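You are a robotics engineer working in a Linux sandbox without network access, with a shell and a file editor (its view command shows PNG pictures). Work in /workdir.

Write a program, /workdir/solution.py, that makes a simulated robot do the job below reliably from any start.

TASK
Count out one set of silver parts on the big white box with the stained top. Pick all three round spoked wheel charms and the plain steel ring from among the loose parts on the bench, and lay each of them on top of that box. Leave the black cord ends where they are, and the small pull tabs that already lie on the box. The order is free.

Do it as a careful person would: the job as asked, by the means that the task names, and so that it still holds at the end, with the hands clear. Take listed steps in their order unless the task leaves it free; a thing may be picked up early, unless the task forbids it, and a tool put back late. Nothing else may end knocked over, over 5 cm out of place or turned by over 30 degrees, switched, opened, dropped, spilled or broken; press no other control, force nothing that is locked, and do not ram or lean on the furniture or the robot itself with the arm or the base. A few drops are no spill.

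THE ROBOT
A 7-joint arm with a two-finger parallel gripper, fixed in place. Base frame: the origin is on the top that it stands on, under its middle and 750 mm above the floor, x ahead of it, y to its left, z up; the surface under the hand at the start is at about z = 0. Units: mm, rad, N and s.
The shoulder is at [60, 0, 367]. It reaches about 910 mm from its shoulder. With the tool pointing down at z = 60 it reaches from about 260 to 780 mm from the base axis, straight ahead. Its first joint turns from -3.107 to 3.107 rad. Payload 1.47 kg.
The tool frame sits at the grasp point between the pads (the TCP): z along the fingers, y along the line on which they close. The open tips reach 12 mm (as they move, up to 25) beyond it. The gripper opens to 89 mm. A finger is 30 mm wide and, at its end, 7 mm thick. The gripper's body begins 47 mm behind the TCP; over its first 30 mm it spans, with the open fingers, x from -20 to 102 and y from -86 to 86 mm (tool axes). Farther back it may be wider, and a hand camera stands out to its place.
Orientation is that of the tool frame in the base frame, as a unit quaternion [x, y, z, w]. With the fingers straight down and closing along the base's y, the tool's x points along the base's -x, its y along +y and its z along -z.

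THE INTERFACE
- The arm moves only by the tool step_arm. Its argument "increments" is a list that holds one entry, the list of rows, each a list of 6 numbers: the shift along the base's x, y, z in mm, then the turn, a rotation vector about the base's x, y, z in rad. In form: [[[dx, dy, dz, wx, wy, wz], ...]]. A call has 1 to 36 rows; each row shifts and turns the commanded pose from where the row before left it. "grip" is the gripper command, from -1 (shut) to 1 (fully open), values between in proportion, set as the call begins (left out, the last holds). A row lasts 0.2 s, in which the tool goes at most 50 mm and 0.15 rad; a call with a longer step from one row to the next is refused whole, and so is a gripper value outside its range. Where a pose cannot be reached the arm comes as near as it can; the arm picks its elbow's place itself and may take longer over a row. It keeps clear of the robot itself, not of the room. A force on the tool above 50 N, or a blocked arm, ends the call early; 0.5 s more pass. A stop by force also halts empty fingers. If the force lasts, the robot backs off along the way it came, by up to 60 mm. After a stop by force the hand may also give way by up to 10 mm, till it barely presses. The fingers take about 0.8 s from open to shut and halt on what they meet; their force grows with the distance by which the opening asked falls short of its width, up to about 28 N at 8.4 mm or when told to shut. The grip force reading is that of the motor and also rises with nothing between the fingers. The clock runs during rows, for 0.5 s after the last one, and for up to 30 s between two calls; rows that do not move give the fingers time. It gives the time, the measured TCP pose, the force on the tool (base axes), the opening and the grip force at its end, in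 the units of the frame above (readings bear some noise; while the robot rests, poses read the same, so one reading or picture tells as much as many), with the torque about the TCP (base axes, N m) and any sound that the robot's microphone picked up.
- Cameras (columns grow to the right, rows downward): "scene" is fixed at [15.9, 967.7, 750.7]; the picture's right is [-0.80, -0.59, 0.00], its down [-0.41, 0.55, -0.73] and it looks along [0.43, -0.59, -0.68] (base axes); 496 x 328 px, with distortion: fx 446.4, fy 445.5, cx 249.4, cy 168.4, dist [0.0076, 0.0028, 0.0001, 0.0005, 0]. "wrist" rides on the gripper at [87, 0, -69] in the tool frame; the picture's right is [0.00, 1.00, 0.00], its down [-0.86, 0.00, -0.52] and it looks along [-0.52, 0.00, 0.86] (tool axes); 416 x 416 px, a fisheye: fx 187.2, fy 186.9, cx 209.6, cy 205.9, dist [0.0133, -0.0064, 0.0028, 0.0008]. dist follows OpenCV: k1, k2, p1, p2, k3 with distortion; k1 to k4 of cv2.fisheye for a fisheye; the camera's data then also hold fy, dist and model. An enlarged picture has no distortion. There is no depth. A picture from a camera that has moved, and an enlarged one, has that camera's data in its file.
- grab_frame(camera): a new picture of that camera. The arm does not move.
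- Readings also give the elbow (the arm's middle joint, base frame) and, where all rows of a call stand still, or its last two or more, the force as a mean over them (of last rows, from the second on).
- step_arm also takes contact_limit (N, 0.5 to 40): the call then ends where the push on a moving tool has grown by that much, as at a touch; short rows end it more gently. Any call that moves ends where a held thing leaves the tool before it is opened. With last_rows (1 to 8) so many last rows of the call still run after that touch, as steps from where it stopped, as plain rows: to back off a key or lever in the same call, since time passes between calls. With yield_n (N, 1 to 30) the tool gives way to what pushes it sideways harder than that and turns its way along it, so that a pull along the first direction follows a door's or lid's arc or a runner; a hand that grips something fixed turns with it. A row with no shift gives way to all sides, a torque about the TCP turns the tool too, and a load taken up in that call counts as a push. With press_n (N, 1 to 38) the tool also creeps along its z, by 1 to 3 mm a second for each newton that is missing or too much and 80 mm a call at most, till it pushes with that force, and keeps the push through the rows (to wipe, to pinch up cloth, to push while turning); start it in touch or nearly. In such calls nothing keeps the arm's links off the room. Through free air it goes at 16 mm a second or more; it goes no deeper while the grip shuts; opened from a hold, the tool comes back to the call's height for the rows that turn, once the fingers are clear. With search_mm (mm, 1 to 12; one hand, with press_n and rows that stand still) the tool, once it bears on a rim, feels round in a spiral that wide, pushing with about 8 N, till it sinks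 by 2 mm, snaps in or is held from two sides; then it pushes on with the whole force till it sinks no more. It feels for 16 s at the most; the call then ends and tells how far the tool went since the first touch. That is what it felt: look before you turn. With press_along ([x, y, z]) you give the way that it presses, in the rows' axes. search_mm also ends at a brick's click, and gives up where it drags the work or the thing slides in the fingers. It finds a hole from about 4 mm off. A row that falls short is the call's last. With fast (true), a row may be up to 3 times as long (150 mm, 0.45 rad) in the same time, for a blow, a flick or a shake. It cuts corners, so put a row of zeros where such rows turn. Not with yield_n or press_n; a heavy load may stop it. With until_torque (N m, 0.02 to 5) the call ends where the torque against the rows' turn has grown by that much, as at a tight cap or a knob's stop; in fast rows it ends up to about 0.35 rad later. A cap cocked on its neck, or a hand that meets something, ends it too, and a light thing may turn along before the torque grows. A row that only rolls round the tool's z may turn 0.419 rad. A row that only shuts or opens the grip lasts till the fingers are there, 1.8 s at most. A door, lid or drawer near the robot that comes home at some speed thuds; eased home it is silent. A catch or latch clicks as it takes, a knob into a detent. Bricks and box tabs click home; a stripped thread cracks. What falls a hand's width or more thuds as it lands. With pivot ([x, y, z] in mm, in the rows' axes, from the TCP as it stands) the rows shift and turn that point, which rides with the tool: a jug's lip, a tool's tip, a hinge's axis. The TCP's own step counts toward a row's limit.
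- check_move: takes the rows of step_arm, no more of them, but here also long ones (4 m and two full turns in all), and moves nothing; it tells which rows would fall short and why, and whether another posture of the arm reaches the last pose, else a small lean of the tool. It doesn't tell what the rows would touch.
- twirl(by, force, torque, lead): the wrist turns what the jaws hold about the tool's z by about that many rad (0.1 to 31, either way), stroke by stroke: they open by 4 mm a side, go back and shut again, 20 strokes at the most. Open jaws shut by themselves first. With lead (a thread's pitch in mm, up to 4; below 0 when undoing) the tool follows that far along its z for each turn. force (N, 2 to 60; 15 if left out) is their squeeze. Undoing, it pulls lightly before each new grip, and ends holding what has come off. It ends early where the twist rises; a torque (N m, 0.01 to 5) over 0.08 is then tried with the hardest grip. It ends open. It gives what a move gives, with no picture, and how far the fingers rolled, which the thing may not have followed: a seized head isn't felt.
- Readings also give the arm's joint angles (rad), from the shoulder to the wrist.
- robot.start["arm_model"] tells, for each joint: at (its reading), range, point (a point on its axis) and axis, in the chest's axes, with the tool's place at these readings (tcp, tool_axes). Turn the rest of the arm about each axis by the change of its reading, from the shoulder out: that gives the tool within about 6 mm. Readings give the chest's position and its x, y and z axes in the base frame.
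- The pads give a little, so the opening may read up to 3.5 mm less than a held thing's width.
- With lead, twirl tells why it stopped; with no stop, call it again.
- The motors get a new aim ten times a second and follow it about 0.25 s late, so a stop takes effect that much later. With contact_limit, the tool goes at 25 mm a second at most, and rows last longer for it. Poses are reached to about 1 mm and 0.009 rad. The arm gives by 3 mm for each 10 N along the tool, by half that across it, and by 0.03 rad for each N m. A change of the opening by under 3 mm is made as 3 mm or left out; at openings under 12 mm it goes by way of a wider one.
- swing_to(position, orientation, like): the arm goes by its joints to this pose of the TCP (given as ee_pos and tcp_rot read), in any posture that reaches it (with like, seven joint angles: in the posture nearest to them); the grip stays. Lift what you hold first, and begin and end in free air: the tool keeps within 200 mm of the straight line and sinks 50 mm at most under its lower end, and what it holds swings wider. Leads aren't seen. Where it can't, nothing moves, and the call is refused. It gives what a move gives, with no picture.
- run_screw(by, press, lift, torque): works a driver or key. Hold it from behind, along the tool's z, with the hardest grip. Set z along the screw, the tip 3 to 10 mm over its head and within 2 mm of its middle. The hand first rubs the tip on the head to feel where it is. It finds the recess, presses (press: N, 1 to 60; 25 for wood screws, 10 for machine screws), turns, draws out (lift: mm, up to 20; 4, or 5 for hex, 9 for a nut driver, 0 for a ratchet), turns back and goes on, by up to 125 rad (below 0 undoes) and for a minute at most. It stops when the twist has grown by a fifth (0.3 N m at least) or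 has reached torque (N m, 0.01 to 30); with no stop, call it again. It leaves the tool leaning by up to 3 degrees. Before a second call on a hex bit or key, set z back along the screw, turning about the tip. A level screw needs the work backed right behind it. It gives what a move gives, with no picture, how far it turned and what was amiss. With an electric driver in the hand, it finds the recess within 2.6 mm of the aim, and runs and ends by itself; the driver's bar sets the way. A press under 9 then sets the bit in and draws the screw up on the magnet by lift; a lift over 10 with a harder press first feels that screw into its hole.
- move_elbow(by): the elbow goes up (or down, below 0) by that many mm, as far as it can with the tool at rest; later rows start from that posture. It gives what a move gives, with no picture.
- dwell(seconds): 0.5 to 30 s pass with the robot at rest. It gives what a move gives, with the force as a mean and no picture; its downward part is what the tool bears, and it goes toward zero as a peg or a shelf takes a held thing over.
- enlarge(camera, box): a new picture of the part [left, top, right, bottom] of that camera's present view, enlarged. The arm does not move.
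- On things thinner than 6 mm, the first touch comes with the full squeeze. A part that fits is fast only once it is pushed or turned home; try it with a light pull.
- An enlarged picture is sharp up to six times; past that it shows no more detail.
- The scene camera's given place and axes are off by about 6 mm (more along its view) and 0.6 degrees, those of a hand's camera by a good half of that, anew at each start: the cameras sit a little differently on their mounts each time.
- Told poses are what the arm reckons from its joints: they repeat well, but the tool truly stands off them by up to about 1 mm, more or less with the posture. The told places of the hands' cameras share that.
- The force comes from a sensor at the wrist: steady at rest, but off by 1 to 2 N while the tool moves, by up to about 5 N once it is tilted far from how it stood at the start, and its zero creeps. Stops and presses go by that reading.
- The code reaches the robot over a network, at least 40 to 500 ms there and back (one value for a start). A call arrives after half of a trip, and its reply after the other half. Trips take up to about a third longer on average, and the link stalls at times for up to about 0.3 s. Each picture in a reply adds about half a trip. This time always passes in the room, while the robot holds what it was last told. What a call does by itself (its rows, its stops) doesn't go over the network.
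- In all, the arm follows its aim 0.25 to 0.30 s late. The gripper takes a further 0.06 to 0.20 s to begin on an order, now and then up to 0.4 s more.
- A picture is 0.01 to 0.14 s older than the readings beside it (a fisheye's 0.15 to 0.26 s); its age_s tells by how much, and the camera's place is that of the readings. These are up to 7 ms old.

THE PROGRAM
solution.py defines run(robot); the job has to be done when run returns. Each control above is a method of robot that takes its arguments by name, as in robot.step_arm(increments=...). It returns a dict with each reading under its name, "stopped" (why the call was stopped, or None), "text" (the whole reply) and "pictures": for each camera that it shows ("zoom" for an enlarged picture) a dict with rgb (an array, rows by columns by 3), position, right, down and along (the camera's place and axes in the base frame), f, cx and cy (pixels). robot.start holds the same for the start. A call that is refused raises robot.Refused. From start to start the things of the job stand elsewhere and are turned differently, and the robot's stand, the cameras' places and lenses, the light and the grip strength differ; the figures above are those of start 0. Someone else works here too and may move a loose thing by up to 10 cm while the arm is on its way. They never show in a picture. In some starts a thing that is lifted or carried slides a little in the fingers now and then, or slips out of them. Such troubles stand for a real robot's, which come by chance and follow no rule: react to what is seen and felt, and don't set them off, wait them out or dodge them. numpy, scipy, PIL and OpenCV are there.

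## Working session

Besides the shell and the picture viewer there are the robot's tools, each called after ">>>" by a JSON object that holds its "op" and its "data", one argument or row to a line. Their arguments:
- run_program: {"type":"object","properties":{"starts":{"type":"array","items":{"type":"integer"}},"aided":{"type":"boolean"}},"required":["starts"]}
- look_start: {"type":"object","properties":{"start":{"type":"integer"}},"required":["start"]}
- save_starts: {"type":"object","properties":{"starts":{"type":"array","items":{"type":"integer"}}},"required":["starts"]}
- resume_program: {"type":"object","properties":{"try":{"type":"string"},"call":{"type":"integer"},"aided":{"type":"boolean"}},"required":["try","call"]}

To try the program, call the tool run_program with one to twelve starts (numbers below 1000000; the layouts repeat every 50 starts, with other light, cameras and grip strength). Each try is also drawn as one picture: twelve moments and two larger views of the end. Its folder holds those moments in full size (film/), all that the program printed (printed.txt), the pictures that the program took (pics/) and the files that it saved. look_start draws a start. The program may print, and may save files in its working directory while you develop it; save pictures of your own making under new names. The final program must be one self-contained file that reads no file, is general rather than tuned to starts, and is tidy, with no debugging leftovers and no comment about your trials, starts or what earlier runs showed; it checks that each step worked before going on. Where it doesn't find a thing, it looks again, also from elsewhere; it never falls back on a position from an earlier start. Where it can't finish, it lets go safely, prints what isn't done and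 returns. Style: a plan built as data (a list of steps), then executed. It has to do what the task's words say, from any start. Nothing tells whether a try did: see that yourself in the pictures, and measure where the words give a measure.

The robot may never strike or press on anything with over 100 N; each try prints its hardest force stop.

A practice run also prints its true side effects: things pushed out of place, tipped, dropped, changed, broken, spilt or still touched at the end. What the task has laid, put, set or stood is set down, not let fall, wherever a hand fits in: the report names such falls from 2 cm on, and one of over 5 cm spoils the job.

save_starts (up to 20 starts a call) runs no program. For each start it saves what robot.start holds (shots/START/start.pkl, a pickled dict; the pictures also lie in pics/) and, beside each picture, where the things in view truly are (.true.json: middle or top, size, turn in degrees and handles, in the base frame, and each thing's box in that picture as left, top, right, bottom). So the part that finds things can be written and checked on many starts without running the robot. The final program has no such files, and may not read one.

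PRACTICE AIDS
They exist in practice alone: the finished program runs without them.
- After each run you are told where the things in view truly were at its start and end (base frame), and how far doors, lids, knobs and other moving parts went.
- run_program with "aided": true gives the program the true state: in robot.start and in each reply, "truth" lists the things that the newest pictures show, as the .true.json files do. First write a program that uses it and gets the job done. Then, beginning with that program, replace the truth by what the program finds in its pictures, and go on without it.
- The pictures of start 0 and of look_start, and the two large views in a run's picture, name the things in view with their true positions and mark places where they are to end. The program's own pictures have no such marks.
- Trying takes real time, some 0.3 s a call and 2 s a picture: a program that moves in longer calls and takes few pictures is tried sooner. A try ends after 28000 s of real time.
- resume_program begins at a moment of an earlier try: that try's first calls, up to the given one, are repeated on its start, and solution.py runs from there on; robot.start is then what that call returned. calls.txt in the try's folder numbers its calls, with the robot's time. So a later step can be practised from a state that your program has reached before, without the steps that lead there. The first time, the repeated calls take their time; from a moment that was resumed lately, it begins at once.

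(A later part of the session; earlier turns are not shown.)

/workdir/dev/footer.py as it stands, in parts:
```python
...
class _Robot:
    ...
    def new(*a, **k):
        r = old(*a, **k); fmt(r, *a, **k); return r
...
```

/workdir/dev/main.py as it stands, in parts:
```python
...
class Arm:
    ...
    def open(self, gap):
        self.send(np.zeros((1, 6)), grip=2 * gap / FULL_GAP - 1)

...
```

```bash
cd /workdir; sed -n 800,1190p solution.py
```

```text
            self.creep(pose)

    def is_square(self):
        """Whether the elbow stands above the line to the hand, clear of the room and of the joints' ends."""
        return abs(self.reading["joint angles"][2]) < 0.7

    def square_up(self):
        self.rise()
        self.send(self.rows([backed(self.pose, BOX_VIEW_HEIGHT)], STRIDE))
        pose = viewpoint(self.pose[:2], BOX_VIEW_HEIGHT)
        axes = tool_axes(pose)
        self.reading = self.robot.swing_to(position=(pose[:3] - TIP * axes[:, 2]).tolist(),
                                           orientation=Rotation.from_matrix(axes).as_quat().tolist(),
                                           like=[float(azimuth(pose)), 0.0, 0.0, 2.0, 0.0, 1.0, 0.0])

    def feel(self, pose):
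        """Go slowly towards the pose, up to the first light touch if there is one."""
        self.send(self.rows([pose], 2), contact_limit=2.5)

    def touch(self, pose, early=5.0):
        """Come down gently on what should be felt at the pose's height, or at most that much above it."""
        way = (pose - self.pose)[:3]
        stopped = self.send(self.rows([shifted(pose, -7 * way[:2] / way[2], up=-7)], 3), contact_limit=3)
        if not stopped or "as was asked" not in stopped or not -6 < self.pose[2] - pose[2] < early:
            raise Setback("the fingers did not touch down at the expected height")

    def open(self, gap):
        self.send(np.zeros((1, 6)), grip=2 * gap / FULL_GAP - 1)

    def pinch(self):
        """Shut the fingers while they bear lightly on the bench, so that the pads get under a thin part's equator."""
        self.send(np.zeros((3, 6)), press_n=4)
        self.send(np.zeros((5, 6)), press_n=4, grip=-1)

    def drag(self, shift):
        count = int(length(shift) / 5) + 1
        rows = np.vstack([np.zeros((2, 6)), np.tile([*shift / count, 0, 0, 0, 0], (count, 1))])
        self.send(rows, press_n=3, press_along=[0, 0, -1])

    def holds_by_rim(self, kind):
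        return abs(self.reading["finger_gap"] - 2 * RADIUS[kind]) < 4

    def is_empty(self):
        return self.reading["finger_gap"] < 0.3

    def settle(self):
        self.reading = self.robot.dwell(seconds=0.5)

    def picture(self, camera):
        return self.robot.grab_frame(camera=camera)["pictures"][camera]

    def close_up(self, xy, level):
        """An enlarged picture from the hand's camera that takes in these points."""
        start = self.robot.start
        back = Rotation.from_quat(start["tcp_rot"]) * self.rotation.inv()
        camera = View(start["pictures"]["wrist"])
        local = camera.local(back.apply(at_height(xy, level) - self.reading["ee_pos"]) + start["ee_pos"])
        flat = local[:, :2] / np.maximum(local[:, 2:], 1)
        low, high = flat.min(0).clip(-1.6, 1.2), flat.max(0).clip(-1.2, 1.6)
        window = at_height(np.array(list(product(*zip(low, high)))), 1.0)
        inner = np.sort(camera.pixels(window), axis=0)[1:3]
        return self.robot.enlarge(camera="wrist", box=inner.round().astype(int).ravel().tolist())["pictures"]["zoom"]


# ---------------------------------------------------------------- the job

class Job:
    def __init__(self, robot):
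        self.arm, self.world = Arm(robot), World()
        self.world.bench_pictures.append(robot.start["pictures"]["wrist"])
        self.focus = None          # where the search for a missing part begins
        self.search_twist = 0.0
        self.box_sides = cycle([0.0, -0.3, 0.3])
        self.tried = []            # places at which the hand has gone for a part
        self.way_back = None       # while a part is held: its kind and the pose it was taken in

    def look_from(self, pose):
        if not self.arm.is_square():
            self.arm.square_up()
        self.arm.travel(pose)
        self.arm.settle()

    def look_at_bench(self, centre, radius, height):
        self.look_from(viewpoint(centre, height, self.world.viewing_twist(centre, self.search_twist)))
        self.world.map_bench(self.arm.picture("wrist"))
        view = self.world.hand_view(self.arm.close_up(centre + (radius + 15) * around(16), BENCH))
        self.world.note_bench(view, centre, radius)
        return view

    def look_at_box(self, xy):
        """Measure the box and what lies on it from above; returns whether the box is near that place."""
        arm, world = self.arm, self.world
        side = next(self.box_sides)
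        self.look_from(viewpoint(xy - 150 * heading(azimuth(xy) + side), BOX_VIEW_HEIGHT, side, lean=0.3))
        picture = arm.picture("wrist")
        box = spot_box(world.hand_view(picture), xy, 450)
        corners = np.array(list(product((-1, 1), repeat=2)))
        if box is not None:
            box = fit_box(world.hand_view(arm.close_up(box_points(box, 1.15 * corners), BOX_TOP)), box)
        if box is None:
            return False
        world.box = box
        halves = [box_points(box, corners * [0.6, 1.05] + [end, 0]) for end in (-0.5, 0.5)]
        world.note_box_top([(world.hand_view(arm.close_up(half, BOX_TOP)), half.mean(0), 145) for half in halves])
        world.map_bench(picture)
        return True

    def far_views(self):
        """The scene camera's view, then the hand's as it stays near the base and looks out in each direction."""
        arm = self.arm
        yield View(arm.picture("scene"))
        for bearing in sorted(LOOKOUT_BEARINGS, key=lambda bearing: abs(bearing - azimuth(arm.pose))):
            self.look_from(viewpoint(SHOULDER[:2] + 430 * heading(bearing), LOOKOUT_HEIGHT, lean=0.6))
            yield self.world.hand_view(arm.picture("wrist"))

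    def find_box(self):
        """Spot the box from afar and confirm it from above."""
        for view in self.far_views():
            guess = spot_box(view, SHOULDER[:2], 1100)
            if guess is not None and self.look_at_box(guess[:2]):
                return
        raise Setback("the box is not to be seen")

    def check_box(self, added=0):
        """See the box afresh, and from other sides too if fewer parts show on it than should."""
        expected = self.world.count_on_box() + added
        for _ in range(3):
            if not self.look_at_box(self.world.box[:2]):
                self.find_box()
            if self.world.count_on_box() >= expected:
                break

    def search(self):
        """Look over one more patch of bench; when none is left, begin again with the camera on the other side."""
        world = self.world
        focus = world.box[:2] if self.focus is None else self.focus
        centre = world.next_patch(focus)
        if centre is None:
            self.search_anew(focus)
            self.search_twist = 2.0 if self.search_twist <= 0 else -2.0
            return self.check_box()
        world.searched |= length(world.grid.xy - centre) < 100
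        view = self.look_at_bench(centre, PATCH, SURVEY_HEIGHT)
        if self.focus is not None and not world.has_found_all():
            standing = [found for found in find_upright_parts(view, centre, PATCH) if world.free_bench(found[0]) > 8]
            for xy, facing in self.parts_at_wall(centre) + standing:
                if world.from_others(xy, BENCH, None) > 0 and self.tries_at(xy) < 2:
                    return self.lay_flat(xy, facing)

    def parts_at_wall(self, xy):
        """The middle and the facing of each part that is upright at the foot of the box's wall near this place."""
        world = self.world
        foot, facing = nearest_wall(world.box, xy)
        if length(foot - xy) > PATCH:
            return []
        bearing, stand = np.arctan2(facing[1], facing[0]), foot + 190 * facing
        self.look_from(viewpoint(stand, TRAVEL_HEIGHT, twist=(bearing - azimuth(stand)) % np.pi - np.pi / 2))
        strip = foot + np.array(list(product((-30, 50), (-PATCH, PATCH)))) @ turned(bearing).T
        view = world.hand_view(self.arm.close_up(strip, BENCH))
        return [(part.xy, facing) for part in find_leaning_parts(view, foot, facing, PATCH)]

    def search_anew(self, xy):
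        self.focus = xy
        self.world.searched[:] = False

    def miss(self, part, reason):
        """Forget a part that has gone missing, and have the search for it begin where it was."""
        self.world.forget(part)
        self.search_anew(part.xy)
        return Setback(f"the {part.kind} {reason}")

    def calibrate(self):
        """Find how the hand's camera sits on its mount by looking at one part from several places."""
        world = self.world
        parts = [thing for thing in world.things if thing.kind in WANTED]
        if not parts:
            return self.search()
        part = min(parts, key=lambda part: abs(stretch(part.xy) - 500) - 300 * part.score)
        sightings, z = [], part.level + PART_HEIGHT / 2
        for twist, offset in CALIBRATION_STANCES:
            above = part.xy + turned(azimuth(part.xy) + twist) @ offset
            self.look_from(viewpoint(above, TRAVEL_HEIGHT, twist))
            view = View(self.arm.close_up(part.xy + 60 * around(8), part.level))
            sightings += [(view.picture, view.local(at_height(seen.xy, z)), z)
                          for seen in find_parts(view, part.xy, 22, part.level) if seen.kind == part.kind][:1]
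        if len(sightings) < len(CALIBRATION_STANCES) - 1:
            raise self.miss(part, "is no longer where it was")
        error, spread = fit_mount(sightings)
        if spread > 2.5:
            raise Setback("the sightings disagree")
        world.mount_error = error
        self.check_box()

    def tries_at(self, xy):
        return sum(length(xy - place) < 10 for place in self.tried)

    def advance(self, kind):
        """Do the next thing that brings one more part of this kind onto the box."""
        world = self.world
        parts = [thing for thing in world.things
                 if thing.kind == kind and not world.is_laid(thing) and self.tries_at(thing.xy) < 5]
        if not parts:
            return self.search()
        part = min(parts, key=lambda one: self.tries_at(one.xy) + length(one.xy - world.box[:2]) / 2000 - one.score / 2)
        self.tried.append(part.xy)
        if part.level == BOX_TOP:
            return self.slide(part)
        part = self.inspect(part)
        lay = world.plan_lay(part)
        if lay is None:
            self.check_box()
            raise Setback("no free place on the box was seen within reach")
        grasp = world.plan_grasp(part, lay[3], ROOMY if self.tries_at(part.xy) > 1 else WARY)
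        if grasp is None:
            return self.slide(part)
        self.transfer(part, grasp, lay)

    def inspect(self, part):
        """The part as it shows from close above, with its surroundings noted afresh."""
        world = self.world
        self.look_at_bench(part.xy, 105, TRAVEL_HEIGHT)
        for seen in world.things:
            if seen.kind == part.kind and seen.level == BENCH and length(seen.xy - part.xy) < 30:
                return seen
        raise self.miss(part, "is no longer where it was")

    def lay_flat(self, xy, facing):
        """Tip over what may be a part on its edge, and see what lies there then."""
        arm, world = self.arm, self.world
        self.tried.append(xy)
        route = world.plan_pull(xy) if outside_box(world.box, xy) < WALL_ZONE else None
        if route is None:
            self.topple(xy, facing)
        else:
            self.pull_out(route, nearest_wall(world.box, xy)[1])
        arm.rise()
        arm.open(FULL_GAP)
        self.look_at_bench(xy, PATCH, TRAVEL_HEIGHT)
        world.searched &= length(world.grid.xy - xy) > 100

    def topple(self, xy, facing):
        """Brush over the part with the shut fingertips."""
        arm, plan = self.arm, self.world.plan_topple(xy, facing)
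        if plan is None:
            raise Setback("the hand cannot get at what may be a part on its edge")
        start, shift = plan
        arm.open(0.0)
        arm.travel(shifted(start, up=NEAR))
        arm.feel(start)
        arm.go(shifted(arm.pose, shift, up=-2), step=5, contact_limit=8)

    def pull_out(self, route, facing):
        """Feel for the wall, take the part by its rim, and let go of it tilted and clear of the wall."""
        arm = self.arm
        arm.open(PULL_GAP)
        arm.travel(shifted(route[0], 7 * facing))
        arm.feel(shifted(route[0], -5 * facing))
        arm.open(0.0)
        arm.go(*route[1:], step=10)
        arm.open(PULL_GAP)

    def slide(self, part):
        """Draw the part to a better place with the fingertips, and see where it has got to."""
        arm, world = self.arm, self.world
        plan = world.plan_slide(part)
        if plan is None:
            raise Setback(f"the hand cannot get at a {part.kind}")
        press, shift = plan
        world.presses.append(press)
        arm.open(PRESS_GAP[part.kind])
        arm.travel(backed(press, press[2] + 7))
        arm.touch(press)
        arm.drag(shift)
        arm.go(shifted(arm.pose, up=8))
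        arm.rise()
        arm.open(FULL_GAP)
        self.search_anew(part.xy)
        if part.level == BOX_TOP:
            self.check_box()
        else:
            self.look_at_bench(part.xy + shift / 2, 120, TRAVEL_HEIGHT)

    def transfer(self, part, grasp, lay):
        """Pick the part up, carry it over and set it down, then see what lies on the box."""
        arm, world = self.arm, self.world
        route = world.plan_carry(part, grasp, lay)
        arm.open(2 * RADIUS[part.kind] + GRASP_PLAY)
        self.look_from(shifted(grasp, up=NEAR))
        view = world.hand_view(arm.close_up(part.xy + 35 * around(8), BENCH), mask_hand=False)
        seen = [seen for seen in find_parts(view, part.xy, 8, BENCH) if seen.kind == part.kind]
        if not seen:
            raise self.miss(part, "is not between the fingers")
        grasp = shifted(grasp, (seen[0].xy - part.xy) / 2)
        arm.creep(shifted(grasp, up=12))
        arm.touch(grasp)
        arm.pinch()
        if not arm.holds_by_rim(part.kind):
            arm.open(2 * RADIUS[part.kind] + GRASP_PLAY)
            raise self.miss(part, "was not caught by the fingers")
        world.forget(part)
        self.way_back = part.kind, grasp
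        arm.go(*route)
        self.set_down(part.kind, lay)
        self.search_anew(lay[:2])
        self.check_box(added=1)

    def set_down(self, kind, pose):
        """Let go once the part bears on what is under it; it may have turned in the fingers on the way."""
        arm, box = self.arm, self.world.box
        arm.touch(pose, early=NEAR)
        on_edge = not arm.holds_by_rim(kind)
        arm.open(2 * RADIUS[kind] + RELEASE_PLAY)
        self.way_back = None
        if on_edge and outside_box(box, pose[:2]) < 0:  # one finger tips it over, towards the middle of the box
            sideways = heading(pose[3] + np.pi / 2) * (RADIUS[kind] + RELEASE_PLAY + 2)
            arm.creep(shifted(arm.pose, np.copysign(1, sideways @ (box[:2] - pose[:2])) * sideways))
        arm.go(backed(arm.pose, arm.pose[2] + NEAR), step=10)
        arm.rise()
        arm.open(FULL_GAP)

    def recover(self):
        """Put a part that is still held back where it was taken, and get the empty hand clear."""
        arm = self.arm
        arm.settle()
        was_carrying = self.way_back is not None
        if was_carrying:
            kind, grasp = self.way_back
            if arm.is_empty():  # open before rising, in case the fingers have caught the part's very edge
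                self.search_anew(arm.pose[:2])
                arm.open(2 * RADIUS[kind])
            else:
                self.search_anew(grasp[:2])
                arm.travel(shifted(grasp, up=NEAR))
                self.set_down(kind, grasp)
            self.way_back = None
        arm.rise()
        arm.open(FULL_GAP)
        if was_carrying:
            self.check_box()

    def withdraw(self):
        self.arm.travel(viewpoint(SHOULDER[:2] + 380 * heading(azimuth(self.arm.pose)), SURVEY_HEIGHT))

    def is_clear(self):
        return self.arm.pose[2] > TRAVEL_HEIGHT and stretch(self.arm.pose) < 400


def make_plan(job):
    world = job.world

    def laying(name, kind, count):
        return Step(name, partial(job.advance, kind), partial(world.has_laid, kind, count), 24)

    return [
        Step("find the stained box", job.find_box, lambda: world.box is not None, 2, vital=True),
        Step("find the parts", job.search, world.has_found_all, 14),
        Step("calibrate the hand's camera", job.calibrate, lambda: world.mount_error is not None, 4),
        *(laying(f"lay {kind} {n + 1} of {count} on the box", kind, n + 1)
          for kind, count in WANTED.items() for n in range(count)),
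        *(laying(f"count {count} {kind} on the box", kind, count) for kind, count in WANTED.items()),
        Step("take the hand away", job.withdraw, job.is_clear, 2),
    ]


def execute(step, job, errors):
    """Act until the step's check passes or its tries are used up; returns whether it is done."""
    for _ in range(step.tries):
        if step.done():
            break
        for act in (step.act, job.recover, job.recover):
            try:
                act()
                break
            except errors as setback:
                print(f"{step.name}: {setback}")
    return step.done()


def run(robot):
    job = Job(robot)
    for step in make_plan(job):
        if not execute(step, job, (Setback, robot.Refused)):
            print("Not done:", step.name)
            if step.vital:
                break
    for kind, count in WANTED.items():
        laid = sum(job.world.has_laid(kind, n + 1) for n in range(count))
        print(f"{kind}: {laid} of {count} on the box" + ("" if laid == count else " - the job is not done"))
```

```bash
cd /workdir; ls runs/056_start7049/pics | grep png | tr '\n' ' '; sed -n 150,330p runs/056_start7049/calls.txt | tr '\n' ';'; cat dev/footer.py dev/mk.sh
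```

```text
000_scene.png 000_wrist.png 001_scene.png 007_wrist.png 008_zoom.png 009_zoom.png 010_zoom.png 014_wrist.png 015_zoom.png 019_wrist.png 020_zoom.png 024_wrist.png 025_zoom.png 029_wrist.png 030_zoom.png 034_zoom.png 038_zoom.png 041_zoom.png 045_zoom.png 049_zoom.png 053_zoom.png 057_wrist.png 058_zoom.png 059_zoom.png 060_zoom.png 064_wrist.png 065_zoom.png 080_wrist.png 081_zoom.png 084_wrist.png 085_zoom.png 092_zoom.png 106_wrist.png 107_zoom.png 108_zoom.png 109_zoom.png 113_wrist.png 114_zoom.png 117_wrist.png 118_zoom.png 124_wrist.png 125_zoom.png 131_wrist.png 132_zoom.png 147_wrist.png 148_zoom.png 151_wrist.png 152_zoom.png 167_wrist.png 168_zoom.png 171_wrist.png 172_zoom.png 186_wrist.png 187_zoom.png 190_wrist.png 191_zoom.png 205_wrist.png 206_zoom.png 210_wrist.png 211_zoom.png 216_zoom.png 230_wrist.png 231_zoom.png 233_zoom.png 234_zoom.png 237_wrist.png 238_zoom.png 244_zoom.png 257_wrist.png 258_zoom.png 259_zoom.png 260_zoom.png 264_wrist.png 265_zoom.png 270_zoom.png 284_wrist.png 285_zoom.png 286_zoom.png 287_zoom.png 290_wrist.png 291_zoom.png 303_wrist.png 304_zoom.png 308_wrist.png 309_zoom.png 314_zoom.png 328_wrist.png 329_zoom.png 330_zoom.png 331_zoom.png 150 288.3 s step_arm;151 290.1 s step_arm;152 291.7 s step_arm;153 295.5 s step_arm;154 296.6 s dwell;155 296.6 s grab_frame;156 298.9 s enlarge;157 301.0 s step_arm;158 302.1 s dwell;159 302.1 s grab_frame;160 304.4 s enlarge;161 308.4 s step_arm;162 310.8 s step_arm;163 318.6 s step_arm;164 319.6 s step_arm;165 321.3 s step_arm;166 324.7 s step_arm;167 325.5 s step_arm;168 327.1 s step_arm;169 328.8 s step_arm;170 332.0 s step_arm;171 333.0 s dwell;172 333.1 s grab_frame;173 335.4 s enlarge;174 337.4 s step_arm;175 338.5 s dwell;176 338.6 s grab_frame;177 340.8 s enlarge;178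 343.7 s step_arm;179 345.9 s step_arm;180 352.7 s step_arm;181 353.8 s dwell;182 353.9 s enlarge;183 355.1 s step_arm;184 357.0 s step_arm;185 358.2 s step_arm;186 360.4 s step_arm;187 365.2 s step_arm;188 367.1 s step_arm;189 368.9 s step_arm;190 370.1 s step_arm;191 371.1 s step_arm;192 372.5 s step_arm;193 374.1 s step_arm;194 375.1 s dwell;195 375.2 s grab_frame;196 375.9 s enlarge;197 376.2 s enlarge;198 376.3 s enlarge;199 382.9 s step_arm;200 384.0 s dwell;201 384.1 s grab_frame;202 386.6 s enlarge;203 389.1 s step_arm;204 390.5 s step_arm;205 397.5 s step_arm;206 398.6 s dwell;207 398.7 s enlarge;208 400.0 s step_arm;209 401.9 s step_arm;210 403.1 s step_arm;211 405.5 s step_arm;212 407.5 s step_arm;213 409.5 s step_arm;214 410.5 s step_arm;215 411.7 s step_arm;216 412.7 s step_arm;217 414.1 s step_arm;218 415.6 s step_arm;219 416.7 s dwell;220 416.8 s grab_frame;221 417.5 s enlarge;222 417.9 s enlarge;223 418.0 s enlarge;224 425.2 s step_arm;225 426.3 s dwell;226 426.4 s grab_frame;227 428.9 s enlarge;228 432.1 s step_arm;229 434.3 s step_arm;230 441.1 s step_arm;231 442.2 s dwell;232 442.3 s enlarge;233 443.6 s step_arm;234 445.4 s step_arm;235 446.6 s step_arm;236 449.1 s step_arm;237 452.2 s step_arm;238 454.2 s step_arm;239 455.2 s step_arm;240 456.6 s step_arm;241 457.6 s step_arm;242 459.1 s step_arm;243 460.6 s step_arm;244 461.7 s dwell;245 461.8 s grab_frame;246 462.4 s enlarge;247 462.8 s enlarge;248 462.9 s enlarge;249 469.9 s step_arm;250 470.9 s dwell;251 471.0 s grab_frame;252 473.4 s enlarge;253 477.1 s step_arm;254 478.5 s step_arm;255 486.3 s step_arm;256 487.7 s step_arm;257 490.6 s step_arm;258 491.4 s step_arm;259 492.8 s step_arm;260 494.6 s step_arm;261 496.0 s step_arm;262 497.1 s dwell;263 497.1 s grab_frame;264 499.4 s enlarge;265 501.4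 s step_arm;266 502.4 s dwell;267 502.5 s grab_frame;268 504.8 s enlarge;269 507.0 s step_arm;270 508.4 s step_arm;271 515.2 s step_arm;272 516.3 s dwell;273 516.4 s enlarge;274 517.7 s step_arm;275 519.6 s step_arm;276 520.8 s step_arm;277 523.0 s step_arm;278 526.4 s step_arm;279 528.5 s step_arm;280 529.7 s step_arm;281 530.9 s step_arm;282 531.9 s step_arm;283 533.4 s step_arm;284 534.9 s step_arm;285 536.0 s dwell;286 536.1 s grab_frame;287 536.6 s enlarge;288 537.0 s enlarge;289 537.1 s enlarge;290 543.0 s step_arm;

# ---- practice logging
import time as _time, pickle as _pickle, traceback as _tb
np.set_printoptions(precision=2, suppress=True, linewidth=170)
_log = []
_state = {"truth": {}, "n": 0, "clock": 0, "last": []}
def _L(*a):
    _log.append(f"[{_state['n']} t={_state['clock']:.1f}] " + " ".join(str(x) for x in a))
class _Robot:
    def __init__(s, r): s.r = r; s.start = r.start; s.Refused = r.Refused; s.note(r.start)
    def note(s, rep):
        _state["clock"] = rep.get("clock", _state["clock"])
        for t in rep.get("truth", []) or []:
            if "box top" in t["name"]: _state["box"] = t
        j = rep.get("joint angles")
        if j and abs(j[2]) > 1.2 and abs(j[2] - _state.get("j3", 0)) > 0.1: _L("POSTURE", j, rep["elbow"], rep["ee_pos"])
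        if j: _state["j3"] = j[2]
        if rep.get("truth"): _state["last"] = rep["truth"]
        if "heard" in rep.get("text", ""): _L("HEARD", [l for l in rep["text"].splitlines() if "heard" in l])
    def __getattr__(s, k):
        def f(**kw):
            rep = getattr(s.r, k)(**kw); _state["n"] += 1; s.note(rep); return rep
        return f
def _err(xy, name):
    c = [np.array(t["centre"][:2]) - xy for t in _state["last"] if t["name"] == name and "centre" in t]
    return min(c, key=length).round(1) if c else None
def _wrap(cls, name, fmt):
    old = getattr(cls, name) if isinstance(cls, type) else cls[name]
    def new(*a, **k):
        r = old(*a, **k); fmt(r, *a, **k); return r
    if isinstance(cls, type): setattr(cls, name, new)
    else: cls[name] = new
def _things(w, level):
    return " ".join(f"{t.kind[:2]}({t.xy[0]:.0f},{t.xy[1]:.0f})" + (f"s{t.score:.2f}e{_err(t.xy, t.kind)}" if t.kind != CORD_END else "") for t in w.things if t.level == level)
_wrap(Arm, "send", lambda r, a, rows, **k: (r or "contact_limit" in k or k.get("press_n") and len(rows) > 3) and _L("send", len(rows), k, "->", a.pose, "gap", a.reading["finger_gap"], "F", a.reading["force"], (r or "")[:60]))
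_wrap(World, "note_bench", lambda r, w, v, c, rad: _L("bench", c, rad, _things(w, BENCH)))
_wrap(World, "note_box_top", lambda r, w, v: _L("box", w.box, (w.box[:2] - _state["box"]["top"][:2]) if "box" in _state else "", _things(w, BOX_TOP), "tabs", len(w.tabs)))
_wrap(World, "plan_lay", lambda r, w, p: _L("lay", r))
_wrap(World, "plan_grasp", lambda r, w, p, y, c: _L("grasp", p.kind, r, c.margin))
_wrap(World, "plan_topple", lambda r, w, *a: _L("TOPPLE", a, r))
_wrap(World, "plan_pull", lambda r, w, *a: _L("PULL", a, r))
_wrap(World, "plan_slide", lambda r, w, p: _L("SLIDE", r))
_wrap(World, "plan_carry", lambda r, w, *a: _L("route", [q.round(1).tolist() for q in r]))
_wrap(globals(), "fit_mount", lambda r, s: _L("mount", r[0][:3], np.degrees(r[0][3:]), round(r[1], 2), len(s)))
_wrap(globals(), "fit_box", lambda r, v, g: r is None and _L("BOX FIT FAILED", g))
_wrap(globals(), "spot_box", lambda r, v, c, rad: (r is None or rad > 500) and _L("SPOT", r, rad))
_wrap(globals(), "find_parts", lambda r, v, c, rad, l: rad < 30 and _L("near", [(t.kind[:2], (t.xy - c).round(1).tolist(), round(t.score, 2), str(_err(t.xy, t.kind))) for t in r]))
_go = Arm.go
def _go_logged(a, *poses, **k):
    try:
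        return _go(a, *poses, **k)
    except Setback as e:
        _L("GO FAILED to", poses[-1], "at", a.pose, "az", azimuth(a.pose), "wrist", length(wrist_place(poses[-1]) - SHOULDER), "J", a.reading["joint angles"], "elbow", a.reading["elbow"], a.reading["text"].splitlines()[0][:300])
        raise
Arm.go = _go_logged
_print = print
def print(*a):
    _L("PRINT", *a); _print(f"[{_state['n']}]", *a)
_run = run
def run(robot):
    try:
        _run(_Robot(robot))
    except Exception:
        _L(_tb.format_exc()); _print(_tb.format_exc()[-900:])
    _print("calls", _state["n"], "clock", _state["clock"], "slides", sum("SLIDE" in l for l in _log))
    open("log.txt", "w").write("\n".join(_log) + "\n")
cat /workdir/dev/main.py /workdir/dev/footer.py > /workdir/solution.py
```

```bash
cd /workdir; python3 - <<'E'
from PIL import Image, ImageDraw
import glob
names="058 065 092 107 114 118 125 132 148 152 168 172 187 191 206 211".split()
W=400
im=Image.new("RGB",(W*4,W*4))
for i,n in enumerate(names):
    p=Image.open(f"runs/056_start7049/pics/{n}_zoom.png").convert("RGB"); p.thumbnail((W,W))
    ImageDraw.Draw(p).text((3,3),n,fill="red")
    im.paste(p,((i%4)*W,(i//4)*W))
im.save("/tmp/m1.png")
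E
ls /tmp/m1.png; ls dev | tr '\n' ' '
```

```text
/tmp/m1.png
base.py blobs.pkl box0.py boxfeat.pkl ds.py exp.py footer.py h_box.py h_lean.py h_lean2.py h_resume.py h_slide.py h_stand.py m.py m1.png m2.png main.py main_v10.py main_v11.py main_v3.py main_v4.py main_v5.py main_v6.py main_v7.py main_v8.py main_v8b.py main_v9.py meas.py mk.sh mont.py t1.py t10.py t11.py t12.py t13.py t14.py t15.py t16.py t17.py t18.py t19.py t2.py t20.py t21.py t22.py t23.py t24.py t25.py t26.py t27.py t28.py t29.py t3.py t30.py t31.py t32.py t33.py t34.py t35.py t36.py t37.py t38.py t39.py t4.py t40.py t41.py t42.py t43.py t44.py t45.py t46.py t47.py t48.py t49.py t5.py t50.py t51.py t52.py t53.py t54.py t55.py t56.py t57.py t58.py t59.out t59.py t6.py t60.py t61.py t62.py t63.py t7.py t8.py t9.py tab.py views.pkl vis.py 
```

View /tmp/m1.png

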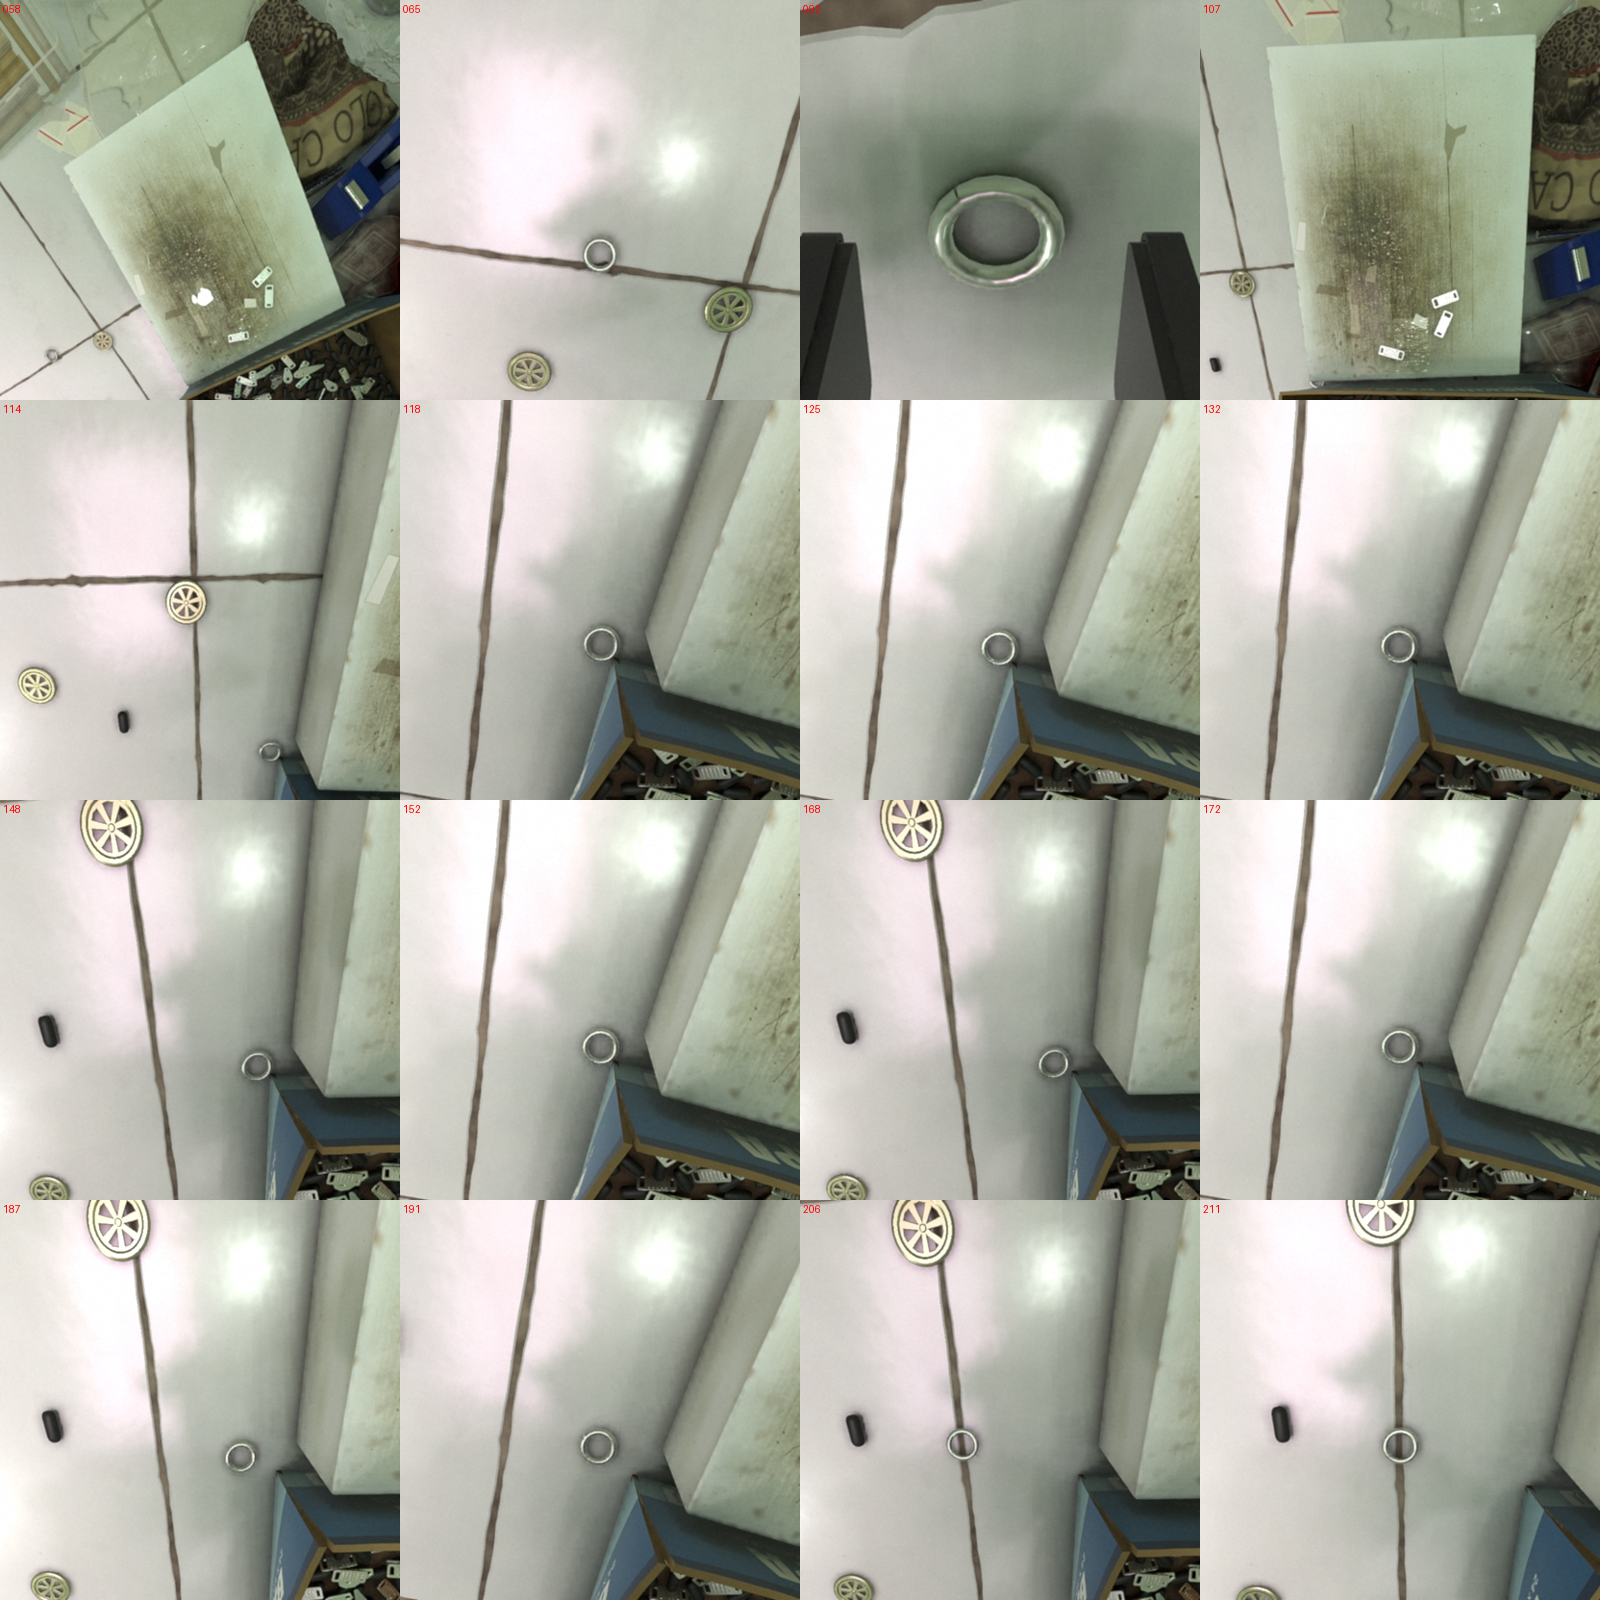

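```bash
cd /workdir; sh dev/mk.sh; python3 - <<'E'
from PIL import Image, ImageDraw
import glob
names="216 231 233 234 238 244 258 259 260 265 270 285 291 304 309 329".split()
W=400
im=Image.new("RGB",(W*4,W*4))
for i,n in enumerate(names):
    p=Image.open(f"runs/056_start7049/pics/{n}_zoom.png").convert("RGB"); p.thumbnail((W,W))
    ImageDraw.Draw(p).text((3,3),n,fill="red")
    im.paste(p,((i%4)*W,(i//4)*W))
im.save("/tmp/m1.png")
E
```

```text
(no output)
```

View /tmp/m1.png

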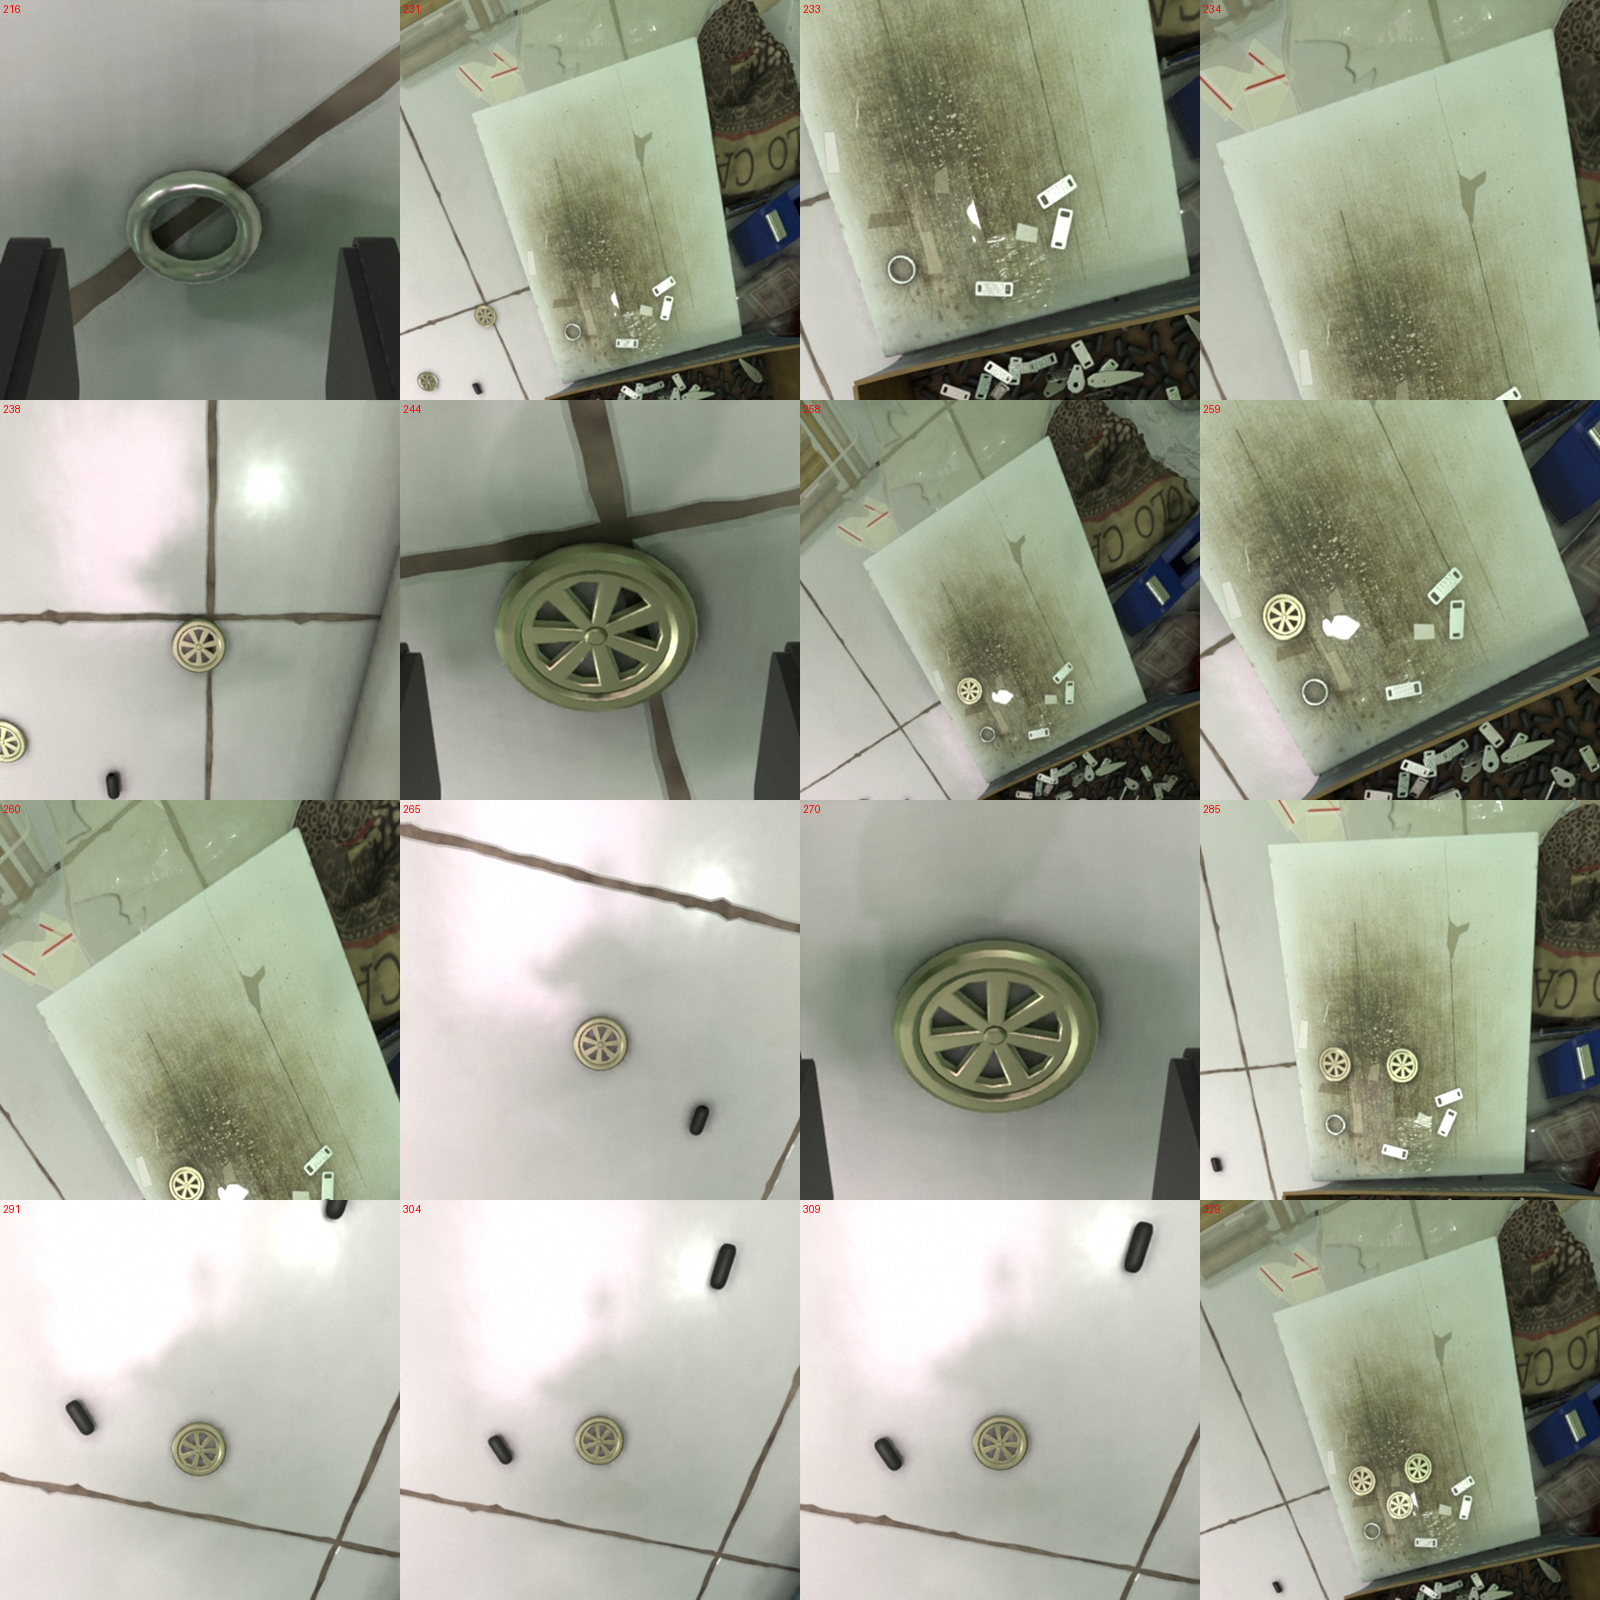

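>>> {"op": "run_program", "data": {
  "starts": [7049]
}}

```text
start 7049: the program ran to its end; ended at 331 s after 195 calls; force stops 0; side effects: none; picture: runs/057_start7049/film.png
truly, at the start (base frame, mm): wheel charm middle [309.0, 391.0, 2.0], turned -164.0 degrees; white counting box top top [723.0, 340.0, 90.0], turned -138.0 degrees; wheel charm middle [549.0, 488.0, 2.0], turned -160.0 degrees; wheel charm middle [404.0, 537.0, 2.0], turned -1.0 degrees; steel ring middle [501.0, 573.0, 2.0], turned 78.0 degrees; blue tissue pack middle [378.0, -67.0, 23.0]; cord end middle [501.0, 3.0, 9.0], turned -131.0 degrees; cord end middle [487.0, 18.0, 9.0], turned -95.0 degrees; cord end middle [518.0, -1.0, 9.0], turned -121.0 degrees; cord end middle [472.0, 24.0, 9.0], turned -18.0 degrees; zip pull tab middle [549.0, -4.0, 16.0], turned 169.0 degrees; zip pull tab middle [525.0, 23.0, 14.0], turned -104.0 degrees; zip pull tab middle [484.0, 49.0, 14.0], turned -150.0 degrees; cord end middle [468.0, 37.0, 9.0], turned -9.0 degrees; cord end middle [507.0, 26.0, 9.0], turned -107.0 degrees; cord end middle [561.0, -50.0, 9.0], turned 39.0 degrees
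truly, at the end (base frame, mm): wheel charm middle [656.0, 334.0, 92.0], turned 166.0 degrees; white counting box top top [723.0, 340.0, 90.0], turned -138.0 degrees; wheel charm middle [610.0, 345.0, 92.0], turned -160.0 degrees; wheel charm middle [665.0, 396.0, 92.0], turned -3.0 degrees; steel ring middle [634.0, 374.0, 92.0], turned 75.0 degrees; open parts carton middle [526.0, 135.0, 72.0], turned -135.0 degrees; long zip puller middle [425.0, 199.0, 17.0], turned -43.0 degrees; zip pull tab middle [423.0, 166.0, 15.0], turned 178.0 degrees; zip pull tab middle [441.0, 168.0, 16.0], turned -35.0 degrees; zip pull tab middle [414.0, 199.0, 14.0], turned 19.0 degrees; zip pull tab middle [414.0, 118.0, 16.0], turned -160.0 degrees; zip pull tab middle [389.0, 128.0, 14.0], turned -36.0 degrees; long zip puller middle [461.0, 173.0, 18.0], turned -20.0 degrees; zip pull tab middle [441.0, 155.0, 13.0], turned -17.0 degrees; zip pull tab middle [452.0, 206.0, 16.0], turned -70.0 degrees; cord end middle [397.0, 186.0, 9.0], turned -34.0 degrees
[79] lay steel ring 1 of 1 on the box: stopped in row 8: the held thing left the tool; the commanded pose is now the measured one
[195] steel ring: 1 of 1 on the box
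[195] wheel charm: 3 of 3 on the box
calls 195 clock 330.9 slides 3
```

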